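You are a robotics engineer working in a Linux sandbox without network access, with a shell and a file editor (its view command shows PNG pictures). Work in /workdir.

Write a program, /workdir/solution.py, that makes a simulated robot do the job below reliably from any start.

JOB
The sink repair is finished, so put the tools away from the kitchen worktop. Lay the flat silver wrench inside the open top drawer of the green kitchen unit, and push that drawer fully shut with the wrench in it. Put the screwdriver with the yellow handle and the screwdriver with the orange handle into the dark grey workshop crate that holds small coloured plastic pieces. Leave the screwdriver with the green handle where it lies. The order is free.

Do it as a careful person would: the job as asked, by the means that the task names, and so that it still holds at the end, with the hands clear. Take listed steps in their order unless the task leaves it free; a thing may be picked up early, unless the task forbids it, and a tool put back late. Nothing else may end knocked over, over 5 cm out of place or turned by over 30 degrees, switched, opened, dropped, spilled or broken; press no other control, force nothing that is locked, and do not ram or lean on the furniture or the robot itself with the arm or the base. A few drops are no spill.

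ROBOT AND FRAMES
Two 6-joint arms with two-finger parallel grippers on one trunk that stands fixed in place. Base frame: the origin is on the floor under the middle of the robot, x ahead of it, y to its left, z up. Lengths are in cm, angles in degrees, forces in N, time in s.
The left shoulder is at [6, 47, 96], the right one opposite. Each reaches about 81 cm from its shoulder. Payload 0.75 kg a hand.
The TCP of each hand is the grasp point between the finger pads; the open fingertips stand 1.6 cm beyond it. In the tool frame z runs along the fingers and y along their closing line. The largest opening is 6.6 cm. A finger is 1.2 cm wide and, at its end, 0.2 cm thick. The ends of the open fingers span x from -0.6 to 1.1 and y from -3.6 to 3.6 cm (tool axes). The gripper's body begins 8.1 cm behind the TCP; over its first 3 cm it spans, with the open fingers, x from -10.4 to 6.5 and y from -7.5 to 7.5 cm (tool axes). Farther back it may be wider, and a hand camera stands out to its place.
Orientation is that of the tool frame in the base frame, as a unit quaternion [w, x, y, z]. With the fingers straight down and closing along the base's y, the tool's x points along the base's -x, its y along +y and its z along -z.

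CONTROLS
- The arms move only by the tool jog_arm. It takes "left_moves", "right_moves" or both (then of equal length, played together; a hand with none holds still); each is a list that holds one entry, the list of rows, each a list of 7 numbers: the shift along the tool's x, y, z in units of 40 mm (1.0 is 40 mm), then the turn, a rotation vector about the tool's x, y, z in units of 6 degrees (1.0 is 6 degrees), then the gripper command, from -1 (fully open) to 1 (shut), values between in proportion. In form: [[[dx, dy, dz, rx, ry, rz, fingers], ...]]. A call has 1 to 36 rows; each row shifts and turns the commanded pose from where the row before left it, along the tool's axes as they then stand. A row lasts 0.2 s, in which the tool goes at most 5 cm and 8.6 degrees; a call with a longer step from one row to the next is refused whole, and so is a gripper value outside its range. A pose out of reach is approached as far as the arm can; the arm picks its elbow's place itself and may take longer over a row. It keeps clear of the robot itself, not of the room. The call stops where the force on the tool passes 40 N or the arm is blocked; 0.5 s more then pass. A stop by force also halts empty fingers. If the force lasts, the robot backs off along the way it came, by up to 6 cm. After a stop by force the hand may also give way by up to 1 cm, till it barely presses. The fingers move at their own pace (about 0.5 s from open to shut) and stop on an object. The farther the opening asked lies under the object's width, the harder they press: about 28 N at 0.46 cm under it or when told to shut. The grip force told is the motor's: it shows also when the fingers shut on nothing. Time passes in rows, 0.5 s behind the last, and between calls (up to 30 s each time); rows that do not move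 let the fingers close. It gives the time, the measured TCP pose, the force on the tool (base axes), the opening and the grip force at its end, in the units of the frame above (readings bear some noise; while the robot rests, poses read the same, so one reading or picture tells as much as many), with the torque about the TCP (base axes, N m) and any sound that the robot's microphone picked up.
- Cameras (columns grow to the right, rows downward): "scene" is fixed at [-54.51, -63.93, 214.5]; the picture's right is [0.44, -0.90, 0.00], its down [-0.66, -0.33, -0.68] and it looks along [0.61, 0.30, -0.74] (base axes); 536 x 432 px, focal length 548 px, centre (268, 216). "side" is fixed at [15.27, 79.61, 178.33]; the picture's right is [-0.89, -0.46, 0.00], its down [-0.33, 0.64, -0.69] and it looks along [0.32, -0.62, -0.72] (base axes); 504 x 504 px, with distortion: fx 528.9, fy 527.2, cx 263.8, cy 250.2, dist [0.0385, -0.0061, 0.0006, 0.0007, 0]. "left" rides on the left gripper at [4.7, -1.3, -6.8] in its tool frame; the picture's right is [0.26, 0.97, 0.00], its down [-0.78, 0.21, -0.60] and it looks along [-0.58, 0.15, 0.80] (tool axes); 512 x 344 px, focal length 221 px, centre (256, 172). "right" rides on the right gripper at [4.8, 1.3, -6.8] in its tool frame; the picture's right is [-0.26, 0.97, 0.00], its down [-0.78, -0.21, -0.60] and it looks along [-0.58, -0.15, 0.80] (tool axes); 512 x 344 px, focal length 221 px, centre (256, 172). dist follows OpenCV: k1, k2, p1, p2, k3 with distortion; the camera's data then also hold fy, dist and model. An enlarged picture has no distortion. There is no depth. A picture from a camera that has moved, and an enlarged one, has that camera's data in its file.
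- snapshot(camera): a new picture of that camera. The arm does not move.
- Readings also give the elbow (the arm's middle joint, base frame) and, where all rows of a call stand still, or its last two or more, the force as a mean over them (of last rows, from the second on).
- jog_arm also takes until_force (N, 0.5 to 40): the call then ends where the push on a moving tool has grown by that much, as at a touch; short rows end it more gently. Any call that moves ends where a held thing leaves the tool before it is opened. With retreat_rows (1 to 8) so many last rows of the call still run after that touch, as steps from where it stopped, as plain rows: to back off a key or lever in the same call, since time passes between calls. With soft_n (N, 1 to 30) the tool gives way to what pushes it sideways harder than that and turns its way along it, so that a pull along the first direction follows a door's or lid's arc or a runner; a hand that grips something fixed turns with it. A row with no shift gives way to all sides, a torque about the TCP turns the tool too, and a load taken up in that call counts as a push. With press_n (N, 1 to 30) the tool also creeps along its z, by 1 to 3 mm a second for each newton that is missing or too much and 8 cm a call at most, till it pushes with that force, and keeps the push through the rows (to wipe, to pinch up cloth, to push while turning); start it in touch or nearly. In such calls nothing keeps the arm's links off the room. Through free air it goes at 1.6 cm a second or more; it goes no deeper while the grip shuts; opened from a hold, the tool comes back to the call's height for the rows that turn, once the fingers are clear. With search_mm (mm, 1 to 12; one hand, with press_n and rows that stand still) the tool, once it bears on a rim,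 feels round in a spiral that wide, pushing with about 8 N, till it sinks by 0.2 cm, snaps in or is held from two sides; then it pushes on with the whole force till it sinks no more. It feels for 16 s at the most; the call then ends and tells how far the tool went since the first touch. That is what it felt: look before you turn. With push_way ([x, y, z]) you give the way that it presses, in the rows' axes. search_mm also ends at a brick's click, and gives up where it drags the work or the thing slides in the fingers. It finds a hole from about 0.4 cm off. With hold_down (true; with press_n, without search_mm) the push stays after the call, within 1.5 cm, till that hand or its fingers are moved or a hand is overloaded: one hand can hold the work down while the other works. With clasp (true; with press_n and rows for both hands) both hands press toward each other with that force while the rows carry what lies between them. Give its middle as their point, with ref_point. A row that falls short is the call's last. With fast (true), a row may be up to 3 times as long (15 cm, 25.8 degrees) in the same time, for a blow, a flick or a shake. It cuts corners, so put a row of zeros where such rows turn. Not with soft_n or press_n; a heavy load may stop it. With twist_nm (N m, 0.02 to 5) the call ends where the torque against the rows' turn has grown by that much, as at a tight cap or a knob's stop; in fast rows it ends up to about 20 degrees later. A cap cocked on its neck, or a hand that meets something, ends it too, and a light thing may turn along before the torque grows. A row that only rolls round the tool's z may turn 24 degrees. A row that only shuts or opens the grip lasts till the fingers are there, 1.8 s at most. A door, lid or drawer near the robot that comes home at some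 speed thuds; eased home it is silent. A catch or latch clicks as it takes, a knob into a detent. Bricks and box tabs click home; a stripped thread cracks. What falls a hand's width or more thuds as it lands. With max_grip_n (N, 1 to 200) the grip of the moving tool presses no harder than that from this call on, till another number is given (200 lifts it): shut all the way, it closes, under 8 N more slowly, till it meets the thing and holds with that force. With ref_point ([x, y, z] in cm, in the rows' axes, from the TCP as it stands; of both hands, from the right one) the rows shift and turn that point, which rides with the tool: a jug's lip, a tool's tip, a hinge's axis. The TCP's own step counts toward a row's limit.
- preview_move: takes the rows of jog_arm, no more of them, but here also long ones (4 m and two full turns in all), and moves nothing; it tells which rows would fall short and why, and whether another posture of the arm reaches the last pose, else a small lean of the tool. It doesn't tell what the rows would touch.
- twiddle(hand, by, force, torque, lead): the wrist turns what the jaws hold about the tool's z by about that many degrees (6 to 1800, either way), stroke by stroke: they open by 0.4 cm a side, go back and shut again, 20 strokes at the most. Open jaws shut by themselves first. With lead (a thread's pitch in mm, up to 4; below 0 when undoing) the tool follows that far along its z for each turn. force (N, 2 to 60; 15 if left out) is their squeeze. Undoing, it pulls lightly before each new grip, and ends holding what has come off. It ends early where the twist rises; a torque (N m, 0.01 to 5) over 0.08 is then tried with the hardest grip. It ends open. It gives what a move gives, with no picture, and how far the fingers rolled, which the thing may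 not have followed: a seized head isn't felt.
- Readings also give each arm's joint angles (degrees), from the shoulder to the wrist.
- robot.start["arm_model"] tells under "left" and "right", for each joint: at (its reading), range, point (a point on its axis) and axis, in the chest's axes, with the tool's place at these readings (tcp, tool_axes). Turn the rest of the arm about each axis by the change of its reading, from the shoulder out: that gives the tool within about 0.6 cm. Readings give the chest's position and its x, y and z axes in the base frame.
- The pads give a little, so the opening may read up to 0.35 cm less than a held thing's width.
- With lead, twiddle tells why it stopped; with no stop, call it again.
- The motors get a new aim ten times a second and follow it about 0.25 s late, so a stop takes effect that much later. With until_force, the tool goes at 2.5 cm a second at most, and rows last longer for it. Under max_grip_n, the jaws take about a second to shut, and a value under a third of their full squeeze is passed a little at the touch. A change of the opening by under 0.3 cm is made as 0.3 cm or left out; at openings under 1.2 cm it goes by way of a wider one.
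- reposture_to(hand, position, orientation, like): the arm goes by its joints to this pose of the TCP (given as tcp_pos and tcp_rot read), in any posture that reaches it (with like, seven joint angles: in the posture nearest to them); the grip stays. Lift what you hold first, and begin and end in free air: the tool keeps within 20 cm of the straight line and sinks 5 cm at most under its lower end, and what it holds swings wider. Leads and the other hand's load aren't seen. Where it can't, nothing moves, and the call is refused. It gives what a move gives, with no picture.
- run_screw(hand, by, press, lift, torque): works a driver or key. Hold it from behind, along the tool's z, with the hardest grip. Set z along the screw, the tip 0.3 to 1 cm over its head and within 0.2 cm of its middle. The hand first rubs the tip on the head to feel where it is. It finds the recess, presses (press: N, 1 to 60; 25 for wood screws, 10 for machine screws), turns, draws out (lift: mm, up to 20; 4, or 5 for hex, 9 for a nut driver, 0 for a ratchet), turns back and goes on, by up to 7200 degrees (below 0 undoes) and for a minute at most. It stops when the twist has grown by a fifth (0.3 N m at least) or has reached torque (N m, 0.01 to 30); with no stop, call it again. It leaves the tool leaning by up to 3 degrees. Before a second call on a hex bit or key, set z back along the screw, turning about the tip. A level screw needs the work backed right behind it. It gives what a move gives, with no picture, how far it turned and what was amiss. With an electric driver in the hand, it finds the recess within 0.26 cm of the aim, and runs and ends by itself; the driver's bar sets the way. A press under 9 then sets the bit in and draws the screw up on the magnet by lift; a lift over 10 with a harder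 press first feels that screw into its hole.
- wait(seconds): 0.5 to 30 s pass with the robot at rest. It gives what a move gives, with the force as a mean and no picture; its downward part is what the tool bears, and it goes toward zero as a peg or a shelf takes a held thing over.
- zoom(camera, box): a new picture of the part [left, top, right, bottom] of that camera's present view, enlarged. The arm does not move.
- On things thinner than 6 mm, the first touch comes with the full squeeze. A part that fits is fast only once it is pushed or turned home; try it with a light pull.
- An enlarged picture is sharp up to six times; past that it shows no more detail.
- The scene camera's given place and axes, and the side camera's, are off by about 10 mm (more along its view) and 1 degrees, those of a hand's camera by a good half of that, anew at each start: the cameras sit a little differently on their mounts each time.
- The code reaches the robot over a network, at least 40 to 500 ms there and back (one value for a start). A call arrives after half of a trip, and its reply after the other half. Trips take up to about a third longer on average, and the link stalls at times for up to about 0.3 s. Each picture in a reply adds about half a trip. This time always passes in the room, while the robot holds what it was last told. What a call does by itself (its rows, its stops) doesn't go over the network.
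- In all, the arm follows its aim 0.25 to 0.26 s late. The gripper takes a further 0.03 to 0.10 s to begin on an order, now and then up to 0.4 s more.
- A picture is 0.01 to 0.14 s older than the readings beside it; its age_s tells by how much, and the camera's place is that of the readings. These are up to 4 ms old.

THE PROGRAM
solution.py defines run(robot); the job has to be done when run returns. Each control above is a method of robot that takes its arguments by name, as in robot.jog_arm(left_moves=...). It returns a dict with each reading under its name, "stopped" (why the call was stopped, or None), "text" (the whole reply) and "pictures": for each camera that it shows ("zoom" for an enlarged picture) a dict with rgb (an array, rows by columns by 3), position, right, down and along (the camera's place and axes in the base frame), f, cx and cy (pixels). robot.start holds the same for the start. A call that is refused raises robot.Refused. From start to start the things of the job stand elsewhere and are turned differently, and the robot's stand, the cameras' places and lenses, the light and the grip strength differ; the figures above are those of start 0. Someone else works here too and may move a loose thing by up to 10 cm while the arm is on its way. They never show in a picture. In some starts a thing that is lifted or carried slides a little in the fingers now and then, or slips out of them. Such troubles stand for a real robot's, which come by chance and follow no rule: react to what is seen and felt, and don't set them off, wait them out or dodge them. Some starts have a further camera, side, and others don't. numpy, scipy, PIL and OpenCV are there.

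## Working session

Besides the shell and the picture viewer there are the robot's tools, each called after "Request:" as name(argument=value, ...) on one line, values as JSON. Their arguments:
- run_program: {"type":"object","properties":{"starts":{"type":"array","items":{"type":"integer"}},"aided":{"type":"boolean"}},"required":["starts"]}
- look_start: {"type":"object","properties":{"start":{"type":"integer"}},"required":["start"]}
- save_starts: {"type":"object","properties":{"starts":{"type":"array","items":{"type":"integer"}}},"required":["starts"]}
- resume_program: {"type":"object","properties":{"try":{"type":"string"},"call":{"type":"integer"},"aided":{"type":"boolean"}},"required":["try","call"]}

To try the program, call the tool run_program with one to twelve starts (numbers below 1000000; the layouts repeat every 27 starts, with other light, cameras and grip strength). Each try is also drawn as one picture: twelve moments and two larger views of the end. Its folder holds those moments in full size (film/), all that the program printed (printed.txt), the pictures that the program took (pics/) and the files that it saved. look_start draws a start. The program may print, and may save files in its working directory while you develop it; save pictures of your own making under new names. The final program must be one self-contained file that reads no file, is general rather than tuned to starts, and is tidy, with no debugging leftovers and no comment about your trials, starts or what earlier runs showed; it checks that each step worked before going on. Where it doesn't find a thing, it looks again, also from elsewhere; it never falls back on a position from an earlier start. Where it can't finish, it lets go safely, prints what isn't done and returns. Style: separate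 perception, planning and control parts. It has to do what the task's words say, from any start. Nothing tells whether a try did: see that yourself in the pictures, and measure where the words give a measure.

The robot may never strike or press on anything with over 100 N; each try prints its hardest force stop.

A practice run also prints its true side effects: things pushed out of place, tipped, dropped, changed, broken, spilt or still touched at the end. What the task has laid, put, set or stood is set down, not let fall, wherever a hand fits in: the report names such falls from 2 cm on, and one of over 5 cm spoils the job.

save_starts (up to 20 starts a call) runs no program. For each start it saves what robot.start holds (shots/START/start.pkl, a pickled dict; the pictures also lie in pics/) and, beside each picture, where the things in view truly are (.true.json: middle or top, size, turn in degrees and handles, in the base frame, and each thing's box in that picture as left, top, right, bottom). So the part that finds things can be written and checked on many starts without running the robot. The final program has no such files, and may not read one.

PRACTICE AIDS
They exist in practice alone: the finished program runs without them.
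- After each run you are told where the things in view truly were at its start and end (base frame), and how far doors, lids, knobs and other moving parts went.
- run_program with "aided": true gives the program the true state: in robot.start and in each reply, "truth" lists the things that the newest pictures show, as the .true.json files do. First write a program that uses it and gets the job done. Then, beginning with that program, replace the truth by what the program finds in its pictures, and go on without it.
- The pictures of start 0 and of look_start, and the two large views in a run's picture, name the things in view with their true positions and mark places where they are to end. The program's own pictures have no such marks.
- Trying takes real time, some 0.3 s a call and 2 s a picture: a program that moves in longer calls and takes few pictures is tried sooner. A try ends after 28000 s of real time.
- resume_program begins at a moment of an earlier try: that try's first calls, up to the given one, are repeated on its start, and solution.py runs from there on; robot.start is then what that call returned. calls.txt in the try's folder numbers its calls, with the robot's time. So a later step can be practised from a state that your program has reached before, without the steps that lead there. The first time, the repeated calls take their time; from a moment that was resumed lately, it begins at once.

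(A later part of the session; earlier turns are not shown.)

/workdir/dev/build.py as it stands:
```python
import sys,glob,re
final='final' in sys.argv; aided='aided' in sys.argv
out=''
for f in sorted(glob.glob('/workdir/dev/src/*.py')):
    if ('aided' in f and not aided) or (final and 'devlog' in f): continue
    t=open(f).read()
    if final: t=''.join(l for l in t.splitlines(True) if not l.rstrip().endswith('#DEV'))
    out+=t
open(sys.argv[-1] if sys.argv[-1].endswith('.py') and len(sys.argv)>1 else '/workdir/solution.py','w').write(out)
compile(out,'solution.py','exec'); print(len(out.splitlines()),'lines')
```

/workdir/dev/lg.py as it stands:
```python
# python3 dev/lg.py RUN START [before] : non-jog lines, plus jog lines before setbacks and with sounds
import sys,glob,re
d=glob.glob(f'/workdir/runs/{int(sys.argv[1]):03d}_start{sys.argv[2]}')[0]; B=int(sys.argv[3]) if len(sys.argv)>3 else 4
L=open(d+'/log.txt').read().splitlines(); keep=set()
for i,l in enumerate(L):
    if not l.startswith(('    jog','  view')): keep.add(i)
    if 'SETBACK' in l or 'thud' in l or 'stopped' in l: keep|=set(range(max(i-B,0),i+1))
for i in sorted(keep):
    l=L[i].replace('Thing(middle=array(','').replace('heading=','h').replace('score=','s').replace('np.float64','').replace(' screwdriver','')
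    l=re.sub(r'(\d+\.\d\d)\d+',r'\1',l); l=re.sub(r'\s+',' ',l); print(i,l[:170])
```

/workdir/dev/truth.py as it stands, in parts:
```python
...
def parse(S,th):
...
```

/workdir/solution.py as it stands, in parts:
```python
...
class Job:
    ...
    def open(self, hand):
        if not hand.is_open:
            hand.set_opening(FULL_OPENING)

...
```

```bash
cd /workdir && python3 dev/lg.py 43 15 12 | head -70; echo; python3 dev/lg.py 43 18 12 | head -70
```

```text
0 ===== find the worktop
1 survey 51.30 0.46 [63.95, 43.36, 91. ]), h(-86.45), s(1.04))
8 ===== orange
14 search orange [59.3 14.1 91. ] [52.06, 15.62, 92.08]), h(2.68), s(0.73)) 0.74
17 search orange [52.06 15.62 92.08] [51.84, 15.48, 92.08]), h(2.28), s(0.78)) 0.78
18 DRAW left
19 grasp orange [51.84, 15.48, 92.08]), h(2.28), s(0.78)) pitch 30.00 skew 0.00 cost 1.30 [42.29 15.1 92.69]
23 hover saw [51.79, 15.75, 92.08]), h(2.28), s(0.76)) [-0.03 0.27 0. ] 0.77
24  jog 27.20 l 1 [41.05, 15.01, 96.89] F [-3.5, 5.1, 0.4] w 3.50 g0 res 16.7 
25  jog 28.40 l 3 [42.05, 15.65, 95.43] F [-8.9, 10.6, -1.9] w 3.50 g0 res 16.4 
26  jog 29.50 l 3 [42.5, 15.18, 94.33] F [1.7, -0.8, 5.4] w 3.50 g0 res 16.5 
27  jog 30.70 l 3 {'press_n': 3} [42.49, 15.15, 94.05] F [1.6, -1.2, 6.3] w 3.50 g0 res 16.6 
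28  jog 31.80 l 3 {'press_n': 3} [42.46, 15.19, 93.67] F [0.9, -0.9, 5.9] w 3.50 g0 res 16.8 
29 touch [ 0.18 -0.18 0.58]
30  jog 32.80 l 1 [42.48, 15.18, 93.6] F [1.5, -1.3, 5.0] w 0.46 g33 res 16.8 
31  jog 33.70 l 2 [42.49, 15.19, 93.58] F [-0.3, -1.7, 5.6] w 0.46 g33 res 16.8 
32 grip 0.46
33  jog 34.90 l 3 [42.33, 15.37, 93.79] F [-4.9, 7.1, -5.0] w 0.46 g32 res 16.6 
34  jog 35.80 l 2 [42.39, 15.3, 94.05] F [2.3, -2.1, -7.2] w 0.46 g33 res 16.4 
35  jog 36.80 l 2 [42.43, 15.21, 94.6] F [2.6, -3.0, -7.6] w 0.46 g33 res 16.4 
36  jog 39.10 l 9 [44.73, 12.29, 96.89] F [2.4, -1.9, 0.6] w 0.00 g25 res 12.9 ['stopped in row 7 (left hand): the held thing left the tool; the commanded pose is now the me
37 SETBACK it slipped out of the fingers
38 ===== orange
44 search orange [53.93 11.78 92.08] [53.44, 10.94, 92.08]), h(8.49), s(0.81)) 0.82
45 twin [53.82, 11.74, 92.08]), h(8.96), s(0.73)) 0.73
46 scene error [0.37 0.8 0. ] [[63.57, 42.54, 91. ]), h(-86.33), s(1.03)), [63.57, 42.54, 91. ]), h(-86.35), s(1.04))]
49 hand crate [63.38, 42.81, 91. ]), h(-86.26), s(0.77))
50 grasp orange [53.44, 10.94, 92.08]), h(8.49), s(0.81)) pitch 30.00 skew 0.00 cost 0.00 [52.01 10.73 92.69]
54 hover saw [53.19, 11.4 , 92.08]), h(8.91), s(0.93)) [-0.19 0.49 0. ] 0.94
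55 crate placement 2.33 [ 63.87 33.21 109.04] [63.87 33.21 93.19] 3.83 8.30 fall 0.54 raised 0 roll 0 crowding 1.91
64 touch [ 0.06 -0.02 -0.22]
67 grip 2.11
72 carry [ 55.67 16.07 109.04] [ 63.87 33.21 109.04]
74 watch [63.57, 42.54, 91. ]), h(-86.35), s(1.04)) [63.6 , 42.51, 91. ]), h(-86.19), s(0.84)) [63.67, 42.48, 91. ]), h(-86.18), s(0.85))
83 laid [-0. -0.12 0.44]
93 check [65.2 , 32.54, 93.04]), h(-23.64), s1.0) [65.05, 32.44, 93.78]), h(-23.36), s(0.71)) 0.72
94 ===== yellow
98 search yellow [51.97 -5.63 92.08] [51.83, -5.7 , 92.08]), h(1.49), s(0.81)) 0.81
103 search yellow [51.83 -5.7 92.08] [51.5 , -5.36, 92.08]), h(0.45), s(0.72)) 0.72
104 DRAW right
105 grasp yellow [51.5 , -5.36, 92.08]), h(0.45), s(0.72)) pitch 30.00 skew 0.00 cost 1.30 [41.95 -5.43 92.69]
108 hover saw [51.59, -5.83, 92.08]), h(1.41), s(0.88)) [ 0.08 -0.48 0. ] 0.88
114 touch [0.33 0.29 0.1 ]
117 grip 0.46
133 search yellow [55.11 -5.37 92.82] [55.1 , -4.86, 92.08]), h(0.13), s(0.77)) 0.77
134 grasp yellow [55.1 , -4.86, 92.08]), h(0.13), s(0.77)) pitch 42.00 skew 0.00 cost 0.00 [53.54 -4.86 92.59]
137 hover saw [54.99, -5.35, 92.08]), h(-0.35), s(0.91)) [-0.11 -0.49 0. ] 0.92
138 relay [53.14 1.84 92.93] -0.00 roll 20.00
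152 touch [ 0.1 0.22 -0.48]
155 grip 2.15
159 laid [-0.19 0.16 0.09]
171 search yellow [54.47 2.35 92.25] [54.36, 2.95, 92.08]), h(2.06), s(0.83)) 0.29
172 twin [54.71, 2.91, 92.08]), h(2.32), s(0.82)) 0.83
173 scene error [0.72 0.76 0. ] [[63.3 , 42.48, 91. ]), h(-86.30), s(1.04)), [63.28, 42.56, 91. ]), h(-86.30), s(1.04))]
176 hand crate [63.33, 42.5 , 91. ]), h(-86.30), s(0.79))
177 grasp yellow [54.36, 2.95, 92.08]), h(2.06), s(0.83)) pitch 36.00 skew 0.00 cost 0.41 [52.8 2.93 92.71]
181 hover saw [53.33, 3.37, 92.08]), h(0.62), s(0.91)) [-1.01 0.46 0. ] 0.91
182 crate placement 4.23 [ 55.63 50.54 108.68] [58.62 50.76 93.4 ] 3.35 5.00 fall 1.61 raised 0 roll 8 crowding 1.15
194 touch [ 0.25 -0.24 -0. ]
197 grip 2.18
203 carry [ 57.14 13.27 108.68] [ 55.63 50.54 108.68]
215 laid [ 0.39 0. -0.57]
225 check [59.02, 52.28, 92.19]), h(85.87), s1.0) [58.57, 51.32, 93.78]), h(86.83), s(0.72)) 0.73
226 ===== take the left hand clear
228 ===== take the right hand clear

0 ===== find the worktop
1 survey 55.60 0.77 [73.05, 42.16, 91. ]), h(-85.57), s(1.02))
8 ===== orange
11 search orange [57.59 15.29 92.08] [56.6 , 15.86, 92.08]), h(2.01), s(0.75)) 0.75
14 search orange [56.6 15.86 92.08] [56.68, 15.82, 92.08]), h(1.75), s(0.74)) 0.75
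15 DRAW left
16 grasp orange [56.68, 15.82, 92.08]), h(1.75), s(0.74)) pitch 30.00 skew 0.00 cost 1.30 [47.13 15.52 92.69]
19 hover saw [56.03, 16.38, 92.08]), h(2.09), s(0.66)) [-0.64 0.58 0. ] 0.67
26 touch [0.07 0.03 0.14]
29 grip 0.48
45 search orange [59.84 11.11 92.82] [60.56, 10.33, 92.08]), h(-0.57), s(0.79)) 0.80
46 twin [60.54, 9.32, 92.08]), h(-0.57), s(0.87)) 0.87
47 scene error [-0.02 -1.01 0. ] [[72.98, 43.29, 91. ]), h(-85.58), s(1.02)), [73.05, 43.18, 91. ]), h(-85.56), s(1.02))]
50 hand crate [73.16, 41.8 , 91. ]), h(-85.35), s(0.79))
51 grasp orange [60.56, 10.33, 92.08]), h(-0.57), s(0.79)) pitch 39.00 skew 0.00 cost 0.00 [59.02 10.35 92.62]
56 hover saw [60.07, 10.66, 92.08]), h(0.28), s(0.90)) [-0.49 0.32 0. ] 0.91
57 crate placement 14.34 [ 72.94 51.29 110.17] [72.94 51.29 93.66] 2.42 2.58 fall 1.36 raised 6 roll 16 crowding 5.89
67 touch [ 0.05 -0.04 -0.49]
68  jog 85.00 l 1 [59.09, 10.6, 92.54] F [-3.4, 1.7, 5.9] w 2.13 g28 res 4.8 
69  jog 86.00 l 2 [59.09, 10.6, 92.54] F [-3.3, 1.2, 5.8] w 2.13 g28 res 4.8 
70 grip 2.13
71  jog 87.10 l 2 [59.03, 10.72, 92.54] F [19.2, -21.8, 9.8] w 2.11 g28 res 5.2 
72  jog 88.10 l 2 [58.91, 10.99, 92.54] F [17.5, -19.9, 7.0] w 2.11 g28 res 5.5 
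73  jog 89.00 l 1 [58.9, 11.51, 92.53] F [11.0, -16.1, 6.4] w 2.11 g28 res 5.5 
74  jog 90.00 l 2 {'max_grip_n': 7} [58.87, 11.7, 92.54] F [14.7, -19.8, 10.4] w 2.17 g9 res 5.5 
75  jog 91.10 l 2 [59.1, 12.98, 92.59] F [-11.9, 10.3, -4.1] w 2.17 g9 res 5.4 
76  jog 92.80 l 3 [58.9, 12.1, 93.32] F [-12.4, 10.7, -6.3] w 2.19 g7 res 5.1 
77  jog 94.00 l 2 [58.94, 11.81, 93.44] F [1.6, -1.1, -3.8] w 2.19 g7 res 5.1 
78 carry [ 62.44 21.68 110.17] [ 72.94 51.29 110.17]
79  jog 97.00 l 22 [61.96, 20.72, 109.64] F [13.8, -8.5, 9.7] w 0.00 g12 res 1.8 ['stopped in row 9 (left hand): the held thing left the tool; the commanded pose is now the 
80 SETBACK it slipped out of the fingers
81 ===== orange
86 search orange [60.3 16.71 92.08] [59.9 , 16.35, 92.08]), h(-10.72), s(0.83)) 0.46
87 twin [60.31, 16.67, 92.08]), h(-9.59), s(0.57)) 0.58
88 twin [60.3 , 16.73, 92.08]), h(-9.94), s(0.57)) 0.58
89 scene error [-0.02 -1.01 0. ] [[72.98, 43.33, 91. ]), h(-85.64), s(1.02)), [72.98, 43.32, 91. ]), h(-85.52), s(1.02))]
92 hand crate [73.07, 41.51, 91. ]), h(-85.44), s(0.80))
93 grasp orange [59.9 , 16.35, 92.08]), h(-10.72), s(0.83)) pitch 42.00 skew 4.00 cost 0.85 [58.24 16.55 92.72]
97 hover saw [58.58, 17.11, 92.08]), h(-10.10), s(0.89)) [-1.44 0.5 0. ] 0.89
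98 crate placement 7.32 [ 69.08 51.23 108.81] [72.07 51.43 93.93] 2.79 3.62 fall 1.17 raised 6 roll 8 crowding 1.96
111 touch [ 0.01 0.05 -0.4 ]
114 grip 2.15
119 carry [ 59.92 15.48 108.81] [ 69.08 51.23 108.81]
130 laid [ 0.46 -0.06 -0.12]
139 check [75.85, 50.48, 92.95]), h(-15.93), s1.0) [74.71, 50.49, 93.78]), h(-15.52), s(0.77)) 0.77
140 ===== yellow
144 search yellow [56.67 -4.9 92.08] [56.58, -4.79, 92.08]), h(1.28), s(0.79)) 0.80
148 search yellow [56.58 -4.79 92.08] [56.49, -5.3 , 92.08]), h(1.58), s(0.75)) 0.75
149 DRAW right
150 grasp yellow [56.49, -5.3 , 92.08]), h(1.58), s(0.75)) pitch 30.00 skew 0.00 cost 1.30 [46.94 -5.57 92.69]
153 hover saw [55.97, -6.01, 92.08]), h(0.74), s(0.83)) [-0.54 -0.69 0. ] 0.83
159 touch [ 0. -0.13 0.13]
162 grip 0.48
176 search yellow [59.6 -6.03 92.83] [59.55, -5.31, 92.08]), h(-4.33), s(0.78)) 0.78
177 grasp yellow [59.55, -5.31, 92.08]), h(-4.33), s(0.78)) pitch 42.00 skew 0.00 cost 0.31 [57.93 -5.22 92.66]
180 hover saw [58.79, -6. , 92.08]), h(-4.11), s(0.84)) [-0.7 -0.75 0. ] 0.85
181 relay [56.96 -0. 93.02] -10.00 roll 30.00
188 touch [-0.05 0.02 -0.7 ]
191 grip 2.17
195 laid [ 0.21 -0.21 0.21]
205 search yellow [58.79 0.04 92.16] [59.17, 2.15, 92.08]), h(-10.15), s(0.84)) 0.20
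206 twin [59.14, 2.37, 92.08]), h(-10.55), s(0.81)) 0.81
207 scene error [-0.05 -0.79 0. ] [[73.02, 43.09, 91. ]), h(-85.76), s(1.02)), [73.06, 42.99, 91. ]), h(-85.72), s(1.03))]
210 hand crate [73.2 , 41.89, 91. ]), h(-85.33), s(0.81))
211 grasp yellow [59.17, 2.15, 92.08]), h(-10.15), s(0.84)) pitch 42.00 skew 0.00 cost 0.38 [57.58 2.46 92.66]
215 hover saw [59.05, 2.7 , 92.08]), h(-8.68), s(0.88)) [-0.21 0.52 0. ] 0.89
216 crate placement 18.01 [ 72.14 37.15 109.32] [75.11 36.71 94.36] 1.43 1.99 fall 2.03 raised 17 roll -32 crowding 3.91
226 touch [ 0.19 0. -0.33]
229 grip 2.17
240 carry [ 61.82 23.51 113.32] [ 72.14 37.15 109.32]
```

```bash
cd /workdir && cat dev/src/10_views.py dev/src/12_finders.py
```

```text
# ======================================================================================
# Perception: cameras
# ======================================================================================

@dataclass
class View:
    """A picture and the camera that took it; `hidden` marks the pixels that fingers cover."""
    rgb: np.ndarray
    position: np.ndarray
    axes: np.ndarray    # columns: right, down, along
    focal: float
    centre: np.ndarray
    hidden: np.ndarray

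    @classmethod
    def of(cls, picture):
        axes = np.column_stack([picture[name] for name in ("right", "down", "along")])
        return cls(picture["rgb"], np.array(picture["position"], float),
                   Rotation.from_matrix(axes).as_matrix(), picture["f"],
                   np.array([picture["cx"], picture["cy"]]) - 0.5,
                   np.zeros(picture["rgb"].shape[:2], bool))

    def pixels(self, points):
        local = (points - self.position) @ self.axes
        return self.centre + self.focal * local[..., :2] / np.maximum(local[..., 2:], 0.01)

    def rays(self, pixels):
        flat = (pixels - self.centre) / self.focal
        return unit(np.concatenate([flat, np.ones_like(flat[..., :1])], axis=-1) @ self.axes.T)

    def sample(self, image, points):
        """The image's values where these points show, and whether they do show."""
        column, row = np.moveaxis(self.pixels(points), -1, 0)
        shown = ndimage.map_coordinates(~self.hidden, [row, column], order=0)
        layers = [ndimage.map_coordinates(layer, [row, column], order=1)
                  for layer in np.moveaxis(np.atleast_3d(image), -1, 0)]
        return np.stack(layers, axis=-1).reshape(row.shape + image.shape[2:]), shown

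    def without_crate(self, crate, margin):
        if crate is None:
            return self
        corners = box_corners(CRATE_SIZE + 2 * margin, CRATE_RIM - WORKTOP + margin)
        return self.without(crate.to_world(corners))

    def without(self, corners):
        """This view with the box that has these corners hidden too."""
        points = np.linspace(corners[:, None], corners, 16).reshape(-1, 3)
        points = points[(points - self.position) @ self.axes[:, 2] > 3]
        hidden = np.uint8(self.hidden)
        if len(points):
            cv2.fillConvexPoly(hidden, cv2.convexHull(np.int32(self.pixels(points))), 1)
        return replace(self, hidden=hidden > 0)


def straight_edges(view):
    """For each straight edge in the picture: the normal of its plane through the camera,
    the ray to its middle and its length in pixels."""
    grey = np.uint8(255 * (cv2.cvtColor(view.rgb, cv2.COLOR_RGB2GRAY) / 255) ** 0.7)
    found = cv2.createLineSegmentDetector(cv2.LSD_REFINE_STD, 0.8, 0.6, 1.2).detect(grey)[0]
    ends = np.zeros((0, 2, 2)) if found is None else found.reshape(-1, 2, 2)
    keep = length(ends[:, 1] - ends[:, 0]) > 12
    for share in (0.25, 0.5, 0.75):
        column, row = (share * ends[:, 0] + (1 - share) * ends[:, 1]).T
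        keep &= ndimage.map_coordinates(~view.hidden, [row, column], order=0)
    first, last = view.rays(ends[keep, 0]), view.rays(ends[keep, 1])
    return unit(np.cross(first, last)), unit(first + last), length(ends[keep, 1] - ends[keep, 0])


def levelling_turn(view, doubt):
    """The turn of the camera, of about `doubt` degrees, that lines the picture's straight
    edges up with the axes of the kitchen."""
    normals, middles, lengths = straight_edges(view)
    doubt = np.radians(doubt)
    leverage = np.sqrt(np.clip(1 - middles ** 2, 0.03, 1))
    noise, weight = np.radians(0.25) + 0.35 / lengths, np.minimum(lengths, 80)

    def merit(turns, tolerance):
        turned = normals @ np.swapaxes(Rotation.from_rotvec(turns).as_matrix(), -1, -2)
        misfit = np.abs(turned / leverage).min(-1)
        return (np.exp(-0.5 * (misfit / tolerance) ** 2) @ weight
                - 12 * np.sum(turns ** 2, axis=-1) / doubt ** 2)

    def refine(turn):
        for step in range(12):
            turned = Rotation.from_rotvec(turn).apply(normals)
            axis = np.eye(3)[np.abs(turned / leverage).argmin(-1)] / leverage
            misfit, slope = np.sum(turned * axis, axis=-1), np.cross(turned, axis)
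            tolerance = np.hypot(noise, doubt / 4 * 0.6 ** step)
            trust = np.exp(-0.5 * (misfit / tolerance / 1.5) ** 2) / tolerance ** 2
            turn = turn - np.linalg.solve((slope.T * trust) @ slope + np.eye(3) / doubt ** 2,
                                          slope.T @ (trust * misfit) + turn / doubt ** 2)
        return turn

    trials = np.stack(combinations(*[np.arange(-5, 6) * doubt / 2] * 3), axis=-1)
    order = np.argsort(-merit(trials, np.hypot(noise, doubt / 4)))
    turns = np.array([refine(turn) for turn in trials[order[:6]]])
    return Rotation.from_rotvec(turns[np.argmax(merit(turns, noise))]).as_matrix()


def finger_mask(brightness):
    """The dark patches that reach into a hand camera's picture from its sides and bottom."""
    dark = cv2.GaussianBlur(brightness, (0, 0), 1.0) < 0.45 * np.percentile(brightness, 85)
    labels, _ = ndimage.label(cv2.morphologyEx(np.uint8(dark), cv2.MORPH_OPEN, np.ones((3, 3))))
    rooted = np.concatenate([labels[-1], labels[:, 0], labels[:, -1]])
    return np.isin(labels, rooted[rooted > 0])


class HandCamera:
    """Makes true views of a hand's pictures. What stays dark in all the pictures of the
    open hand is its fingers, and their tips tell how the camera sits on its mount."""

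    TIPS = np.array([[0.3, -3.3, FINGERTIP], [0.3, 3.3, FINGERTIP]])

    def __init__(self, picture):
        self.brightest = picture["rgb"].max(-1)
        self.offset = np.zeros(3)   # of the camera from its given place, in tool axes
        self.plays = []             # the turns found so far, as rotation vectors

    def _calibrate(self, view, hand, fingers):
        pixels = np.argwhere(fingers)[:, ::-1]
        normal, target = 0.01 * np.eye(3), np.zeros(3)
        for tip in self.TIPS:
            expected, root = view.pixels(hand.carry(np.array([tip, tip + [0.0, 0.1 * tip[1], -1.0]])))
            near = pixels[length(pixels - expected) < 55]
            if not len(near):
                return
            ray = view.rays(near[np.argmax(near @ (expected - root))]) @ hand.rotation
            across = np.eye(3) - np.outer(ray, ray)
            normal += across
            target += across @ (tip - (view.position - hand.position) @ hand.rotation)
        offset = np.linalg.solve(normal, target)
        if length(offset) < 2.2:
            self.offset = offset

    def view(self, picture, hand, crate):
        """The open hand's view, and the turn from the tool's axes as read (`hand`) to the true
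        ones. The crate, which is not square to the kitchen, has no say in that."""
        view = View.of(picture)
        self.brightest = np.maximum(self.brightest, view.rgb.max(-1))
        fingers = finger_mask(self.brightest)
        self._calibrate(view, hand, fingers)
        mount = (view.position - hand.position) @ hand.rotation + self.offset
        play = Rotation.from_rotvec(np.median(self.plays or [np.zeros(3)], axis=0)).as_matrix()
        view = replace(view, axes=hand.rotation @ play @ hand.rotation.T @ view.axes,
                       hidden=ndimage.binary_dilation(fingers, iterations=4))
        turn = levelling_turn(view.without_crate(crate, 2.5), 2.0 if self.plays else 3.0)
        tool = turn @ hand.rotation @ play
        self.plays.append(Rotation.from_matrix(hand.rotation.T @ tool).as_rotvec())
        return (replace(view, position=hand.position + SAG + tool @ mount, axes=turn @ view.axes),
                hand.rotation.T @ tool)


# ======================================================================================
# Perception: things
# ======================================================================================

def ramp(value, low, high):
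    """0 at `low`, rising to 1 at `high`."""
    return np.clip((value - low) / (high - low), 0.0, 1.0)


def balanced(view):
    """The picture from 0 to 1, without the colour cast of its pale surfaces."""
    rgb = view.rgb.astype(np.float32) / 255
    most, least = rgb.max(-1), rgb.min(-1)
    pale = (most > 0.4) & (most < 0.98) & (least > 0.68 * most)
    cast = np.median(rgb[pale] / most[pale, None], axis=0) if pale.sum() > 500 else np.ones(3)
    return np.float32(rgb / cast * cast.min())


def darkness(view):
    """A measure in which a surface stands out from another by the same step in any light."""
    return -np.log(view.rgb.mean(-1, dtype=np.float32) + 12)


PAINTS = {  # least and greatest hue, least saturation
    "orange": (8, 36, 0.42), "yellow": (39, 72, 0.42), "green": (78, 175, 0.15), "any": (-9, 369, 0.42)}


def paint(view, colour):
    """For each pixel, how surely it shows this colour."""
    hue, saturation, value = np.moveaxis(cv2.cvtColor(balanced(view), cv2.COLOR_RGB2HSV), -1, 0)
    low, high, weakest = PAINTS[colour]
    return (ramp(hue, low - 3, low + 3) * ramp(hue, high + 3, high - 3)
            * ramp(saturation, weakest - 0.12, weakest + 0.12) * ramp(value, 0.06, 0.12))


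def shown_mean(tests, doubt=0.1):
    """Weighted mean of the tests (weight, values, shown) that show in the picture,
    drawn toward zero where few of them do."""
    total = sum(weight * np.sum(values * shown, axis=-1) for weight, values, shown in tests)
    return total / sum(weight * np.sum(doubt + (1 - doubt) * shown, axis=-1) for weight, _, shown in tests)


def contrast(view, image, points, outward, gaps=(0.12, 0.35)):
    """How much the image falls off across an outline, and where that shows."""
    pixel = length(points - view.position)[..., None] / view.focal
    steps = np.concatenate([outward * np.maximum(gap, 5 * gap * pixel) for gap in gaps], axis=-2)
    points = np.concatenate([points] * len(gaps), axis=-2)
    (inner, shown), (outer, also) = view.sample(image, points - steps), view.sample(image, points + steps)
    return inner - outer, shown & also


def best_fit(score, zone, rise, steps, period, least, promise=None):
    """The place (`rise` over the zone) and heading with the highest score(middles, headings),
    or None if that is under `least`; less is asked of a thing whose heading was known. The search
    starts from a grid with the given shift and turn steps, or from its most promising places."""
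    step, turn_step = steps
    x, y = combinations(*map(np.arange, zone.low, zone.high, [step] * 2))
    places = np.stack([x, y, np.full(len(x), zone.height + rise)], axis=-1)
    places = places[zone.holds(places)]
    if not len(places):
        return None
    if promise is not None:
        places = places[np.argsort(-promise(places))[:600]]
    headings = (np.arange(0, period, turn_step) if zone.heading is None
                else zone.heading + turn_step * np.arange(-2, 3))
    scores = np.array([score(places, np.full(len(places), heading)) for heading in headings])
    fits = []
    for _ in range(6):
        turn, place = np.unravel_index(np.argmax(scores), scores.shape)
        fits.append([*places[place], headings[turn]])
        alike = np.abs(wrap(headings - headings[turn], period)) < 3 * turn_step
        scores[np.ix_(alike, length(places - places[place]) < 4 * step)] = -np.inf
    fits = np.array(fits)
    along, across, turn = combinations(*[[0, -1, 1]] * 3)
    for size in 0.8 ** np.arange(16):
        axis = heading_vector(fits[:, None, 3])
        shifts = size * step * (2 * along[:, None] * axis + across[:, None] * np.cross(UP, axis))
        middles, turned = fits[:, None, :3] + shifts, fits[:, None, 3] + size * turn_step * turn
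        scores = score(middles.reshape(-1, 3), turned.ravel()).reshape(turned.shape)
        scores[~zone.holds(middles)] = -np.inf
        best = np.arange(len(fits)), scores.argmax(-1)
        fits, scores = np.column_stack([middles[best], turned[best]]), scores[best]
    *middle, heading = fits[np.argmax(scores)]
    LOG.best = scores.max()  #DEV
    if scores.max() < (least if zone.heading is None else 0.45):
        return None
    return Thing(np.array(middle), wrap(heading, period), scores.max())


class Rods:
    """Level rods, at a batch of places and headings, as a view would show them.
    Stations count along a rod from its middle, and sides across it."""

    def __init__(self, view, middles, headings):
        self.view, self.middles = view, middles[:, None]
        self.axis = heading_vector(headings)[:, None]
        self.across = unit(np.cross(self.axis, self.middles - view.position))

    def points(self, stations, sides):
        stations, sides = combinations(stations, sides)
        return self.middles + stations[:, None] * self.axis + sides[:, None] * self.across

    def sample(self, image, stations, side=0.0):
        return self.view.sample(image, self.points(stations, [side]))

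    def flank(self, image, stations, side):
        return contrast(self.view, image, self.points(stations, [side]), np.sign(side) * self.across)

    def end(self, image, station, sides, radius):
        sight = unit(self.points([station], [0.0]) - self.view.position)
        outward = np.sign(station) * np.cross(sight, self.across)
        bulge = 0.9 * radius * np.abs(np.sum(sight * self.axis, axis=-1, keepdims=True))
        return contrast(self.view, image, self.points([station], sides) + bulge * outward, outward)


def find_screwdriver(view, zone, colour):
    """Fit the outline of a handle of this colour, its yellow collar and its steel shaft."""
    handle, collar, dark = paint(view, colour), paint(view, "yellow"), darkness(view)
    either = np.maximum(handle, collar)
    half = HANDLE_LENGTH / 2
    grip = np.linspace(0.3 - half, half - 0.3, 8)
    steel = np.linspace(NECK - 2, NECK - SHAFT_LENGTH + 1, 4)

    def score(middles, headings):
        rods = Rods(view, middles, headings)
        own, own_shown = rods.sample(handle, np.linspace(-2, half - 1, 5))
        (left, _), (core, shown), (right, _) = (rods.sample(dark, steel, side) for side in (-0.8, 0, 0.8))
        tests = [(2.0, 2 * own - 1, own_shown),
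                 (2.0, ramp(np.minimum(np.abs(core - left), np.abs(core - right)), 0.03, 0.2), shown),
                 (2.0, *rods.end(handle, half, [-0.3, 0.3], HANDLE_RADIUS)),
                 (1.5, *rods.end(collar, NECK, [-0.3, 0.3], COLLAR_RADIUS))]
        for side in (-1, 1):
            tests += [(1.0, *rods.flank(either, grip, side * HANDLE_RADIUS)),
                      (1.0, *rods.flank(collar, [NECK + 0.3, NECK + 1.3], side * COLLAR_RADIUS))]
        return shown_mean(tests, zone.doubt)

    def promise(middles):
        return np.prod(view.sample(handle, middles), axis=0) * ramp(middles[:, 0] - zone.low[0], -30, 4)

    return best_fit(score, zone, HANDLE_RADIUS, (0.8, 8.0), 360, 0.57, promise)


def find_wrench(view, zone):
    """Fit a grey bar with a head at each end that is darker than the ground on both its sides."""
    dark, grey = darkness(view), 1 - paint(view, "any")
    half = WRENCH_LENGTH / 2
    shank = np.linspace(2.5 - half, half - 2.5, 9)
    heads = np.array([-1, 1]) * (half - WRENCH_HEAD / 2)

    def ridge(rods, stations, sides=(-0.5, 0, 0.5)):
        beside = sides[-1] + 1.1
        (left, shown), (right, also) = (rods.sample(dark, stations, side) for side in (-beside, beside))
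        core = np.mean([rods.sample(dark, stations, side)[0] for side in sides], axis=0)
        step = core - np.maximum(left, right) - 0.5 * np.abs(left - right)
        return ramp(step, 0.0, 0.2) * ramp(step, 1.3, 0.9) * rods.sample(grey, stations)[0], shown & also

    def score(middles, headings):
        rods = Rods(view, middles, headings)
        beyond, beyond_shown = ridge(rods, [-half - 2.5, -half - 1, half + 1, half + 2.5])
        outline = []
        for side in (-1, 1):
            outline += [(0.5, *rods.flank(dark, shank, side * WRENCH_WIDTH / 2)),
                        (0.7, *rods.flank(dark, heads, side * WRENCH_HEAD / 2)),
                        (0.7, *rods.end(dark, side * half, [-0.7, 0.7], WRENCH_THICKNESS / 2))]
        tests = [(weight, np.tanh(step / 0.3), shown) for weight, step, shown in outline]
        tests += [(3.0, *ridge(rods, shank)), (4.0, *ridge(rods, heads, (-0.85, 0.85)))]
        return shown_mean(tests, zone.doubt) - 0.25 * np.mean(beyond * beyond_shown, axis=-1)

    def promise(middles):
        return np.max([np.prod(ridge(Rods(view, middles, np.full(len(middles), heading)), [-1.5, 0, 1.5]),
                               axis=0).sum(-1) for heading in np.arange(0.0, 180, 22.5)], axis=0)

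    return best_fit(score, zone, WRENCH_THICKNESS / 2, (0.7, 5.0), 180, 0.64, promise)


def silhouette_contrast(view, image, corners, gaps):
    """For a batch of boxes, how the image falls off round each one's outline, and where that shows.
    A wall that faces the camera adds its foot to the outline, and any other its top."""
    top, foot = corners[:, :4], corners[:, 4:]
    next_top, next_foot = np.roll(top, -1, axis=1), np.roll(foot, -1, axis=1)
    facing = np.sum(np.cross(foot - top, next_top - top) * (view.position - top), axis=-1, keepdims=True) > 0
    first, last = np.where(facing, foot, top), np.where(facing, next_foot, next_top)
    stroke = np.repeat(np.arange(8), [8] * 4 + [3] * 4)
    share = np.concatenate([np.linspace(0.08, 0.92, 8)] * 4 + [[0.2, 0.5, 0.8]] * 4)[:, None]
    first, last = (np.hstack([first, last])[:, stroke],
                   np.hstack([last, np.roll(first, -1, axis=1)])[:, stroke])
    points = first + share * (last - first)
    outward = unit(np.cross(points - view.position, last - first + 1e-6))
    step, shown = contrast(view, image, points, outward, gaps)
    return step, shown & np.tile(length(last - first) > 1, len(gaps))


def find_crate(view, zone):
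    """Fit the outline and the light rim of a dark, bluish grey box with coloured pieces in it."""
    dark = darkness(view)
    red, _, blue = np.moveaxis(np.log(view.rgb + np.float32(12)), -1, 0)
    plastic = dark + 4 * cv2.GaussianBlur(np.clip(blue - red, -0.3, 0.3), (0, 0), 1.0)
    glint = ramp(cv2.morphologyEx(dark, cv2.MORPH_BLACKHAT, np.ones((5, 5))), 0.02, 0.14)
    glint = cv2.GaussianBlur(glint, (0, 0), 0.7) - cv2.GaussianBlur(glint, (0, 0), 4.0)
    coloured = cv2.GaussianBlur(paint(view, "any"), (0, 0), 3.0)
    floor = box_points(*np.outer(CRATE_SIZE, np.linspace(-0.35, 0.35, 5)), [PIECE_HEIGHT])
    top = box_corners(CRATE_SIZE - 0.5, CRATE_RIM - WORKTOP)[:4]
    rim = np.linspace(top, np.roll(top, 1, axis=0), 12)[1:-1].reshape(-1, 3)

    def score(middles, headings):
        corners = placed(CRATE_CORNERS, middles, headings)
        step, shown = silhouette_contrast(view, plastic, corners, (0.2, 0.6, 1.4))
        outline = shown_mean([(1.0, np.tanh(step / 0.5), shown)], doubt=0.25)
        light, pieces = (shown_mean([(1.0, *view.sample(image, placed(points, middles, headings)))])
                         for image, points in ((glint, rim), (coloured, floor)))
        return (outline + 0.8 * light) * ramp(pieces, -0.02, 0.04)

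    return best_fit(score, zone, 0.0, (2.0, 6.0), 180, 0.62)


def find_drawer(view, zone):
    """Fit the green top of a drawer's front and the colourless box behind it."""
    green = cv2.GaussianBlur(paint(view, "green"), (0, 0), 0.7)
    plain = 1 - np.maximum(green, paint(view, "any"))
    pale = plain * ramp(view.rgb.min(-1) / np.percentile(view.rgb.min(-1), 90), 0.25, 0.45)
    half, aside = DRAWER_WIDTH / 2, np.array([0.0, 1.0, 0.0])
    stations = np.linspace(-0.9, 0.9, 12) * half
    floor = box_points([10.0, 13.0], 0.7 * stations, [DRAWER_FLOOR - DRAWER_TOP])
    ends = box_points([PANEL / 2], [-half, half], [0.0])
    sides = box_points(np.arange(6.0, 24, 3), [2 - half, half - 2], [-2.0])

    def score(middles, _):
        def outline(image, points, outward, gaps):
            step, shown = contrast(view, image, middles[:, None] + points, outward, gaps)
            return shown_mean([(1.0, step, shown)], doubt=0.5)

        return shown_mean([(1.0, *view.sample(pale, middles[:, None] + floor))]) * (
            outline(green, box_points([PANEL], stations, [0.0]), AHEAD, (0.2, 0.6, 1.2))
            * (1 + 0.4 * outline(green, ends, np.sign(ends) * aside, (0.7, 1.5, 3.0))
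               + 0.6 * outline(plain, sides, np.sign(sides) * aside, (0.7, 1.5, 3.0))))

    front = best_fit(score, replace(zone, heading=0.0), 0.0, (1.2, 1.0), 360, 0.45)
    return front and Drawer(*front.middle[:2])


def find_edge(view, near, reach):
    """The x of the worktop's front edge, and how clearly it shows: the worktop's top is paler
    than its front, and that than the unit."""
    dark = darkness(view)
    x, y = np.meshgrid(np.arange(near - reach, near + reach, 0.1), np.arange(-100.0, 100), indexing="ij")
    tests = []
    for below, full in ((0.0, 0.2), (SLAB, 0.5)):
        points = np.stack([x, y, WORKTOP - below * (x > view.position[0])], axis=-1)
        step, shown = contrast(view, dark, points, AHEAD, gaps=(0.2, 0.5))
        tests.append((1.0, np.tanh(step / full), shown))
    scores = shown_mean(tests, doubt=0.03)
    return x[np.argmax(scores), 0], scores.max()


class Clutter:
    """How surely each place on the crate's floor is taken; 0.5 where no view shows it."""

    CELL = 0.25

    def __init__(self, *sightings):
        """Each sighting is a view and the crate as it shows there; the later ones prevail."""
        cells = [np.arange(-size / 2, size / 2, self.CELL) for size in CRATE_SIZE]
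        along, across = np.meshgrid(*cells, indexing="ij")
        self.map = np.full(along.shape, 0.5)
        for view, crate in sightings:
            points = crate.to_world(np.stack([along, across, np.full(along.shape, 1.5)], axis=-1))
            sight = view.position - points
            at_rim = crate.to_own(points + sight * (CRATE_RIM - points[..., 2:]) / sight[..., 2:])
            dark, shown = view.sample(darkness(view), points)
            odd = np.abs(dark - ndimage.median_filter(dark, 25))
            taken = np.maximum(view.sample(paint(view, "any"), points)[0], ramp(odd, 0.08, 0.2))
            shown &= (np.abs(at_rim[..., :2]) < CRATE_SIZE / 2 - 1).all(-1)
            self.map[shown] = ramp(ndimage.gaussian_filter(taken, 2), 0.15, 0.5)[shown]

    def at(self, own_points):
        cells = (own_points[..., :2] + CRATE_SIZE / 2) / self.CELL
        return ndimage.map_coordinates(self.map, np.moveaxis(cells, -1, 0), order=0, cval=1.0)
```

```bash
cd /workdir && python3 dev/build.py final && awk 'length>110{print FILENAME": "FNR": "length}' solution.py; grep -n "DEV\|LOG\|pickle\|open(\|truth\|start [0-9]\|trial" solution.py; python3 -m pyflakes solution.py 2>&1 | head; python3 - <<'EOF'
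import ast,re
src=open('/workdir/solution.py').read()
t=ast.parse(src)
names=set()
for n in ast.walk(t):
    if isinstance(n,(ast.FunctionDef,ast.ClassDef)): names.add(n.name)
    if isinstance(n,ast.Name) and isinstance(n.ctx,ast.Store): names.add(n.id)
    if isinstance(n,ast.Attribute) and isinstance(n.ctx,ast.Store): names.add(n.attr)
    if isinstance(n,ast.arg): names.add(n.arg)
    if isinstance(n,ast.alias): names.add((n.asname or n.name))
print([n for n in sorted(names) if len(re.findall(r'\b'+re.escape(n)+r'\b',src))<2])
EOF
```

```text
1889 lines
285:    trials = np.stack(combinations(*[np.arange(-5, 6) * doubt / 2] * 3), axis=-1)
286:    order = np.argsort(-merit(trials, np.hypot(noise, doubt / 4)))
287:    turns = np.array([refine(turn) for turn in trials[order[:6]]])
1232:    def is_open(self):
1387:        self.open(hand)
1394:        self.open(hand)
1549:    def open(self, hand):
python3.13: No module named pyflakes
['__getitem__', 'run']
```

```bash
cd /workdir && sed -i 's/\btrials\b/seeds/g' dev/src/10_views.py && python3 dev/build.py dev/lib.py && python3 dev/build.py final && cp -r dev/src dev/src_v6 && cp solution.py dev/final_v6.py && md5sum solution.py && python3 -c "print([s%27 for s in [1014,1027,1055,1083,1100,1112,1140,1170,1199,1229,1259,1293]])"
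```

```text
1949 lines
1889 lines
5a664b67d6712a42940bfbec5e50d3c0  solution.py
[15, 1, 2, 3, 20, 5, 6, 9, 11, 14, 17, 24]
```

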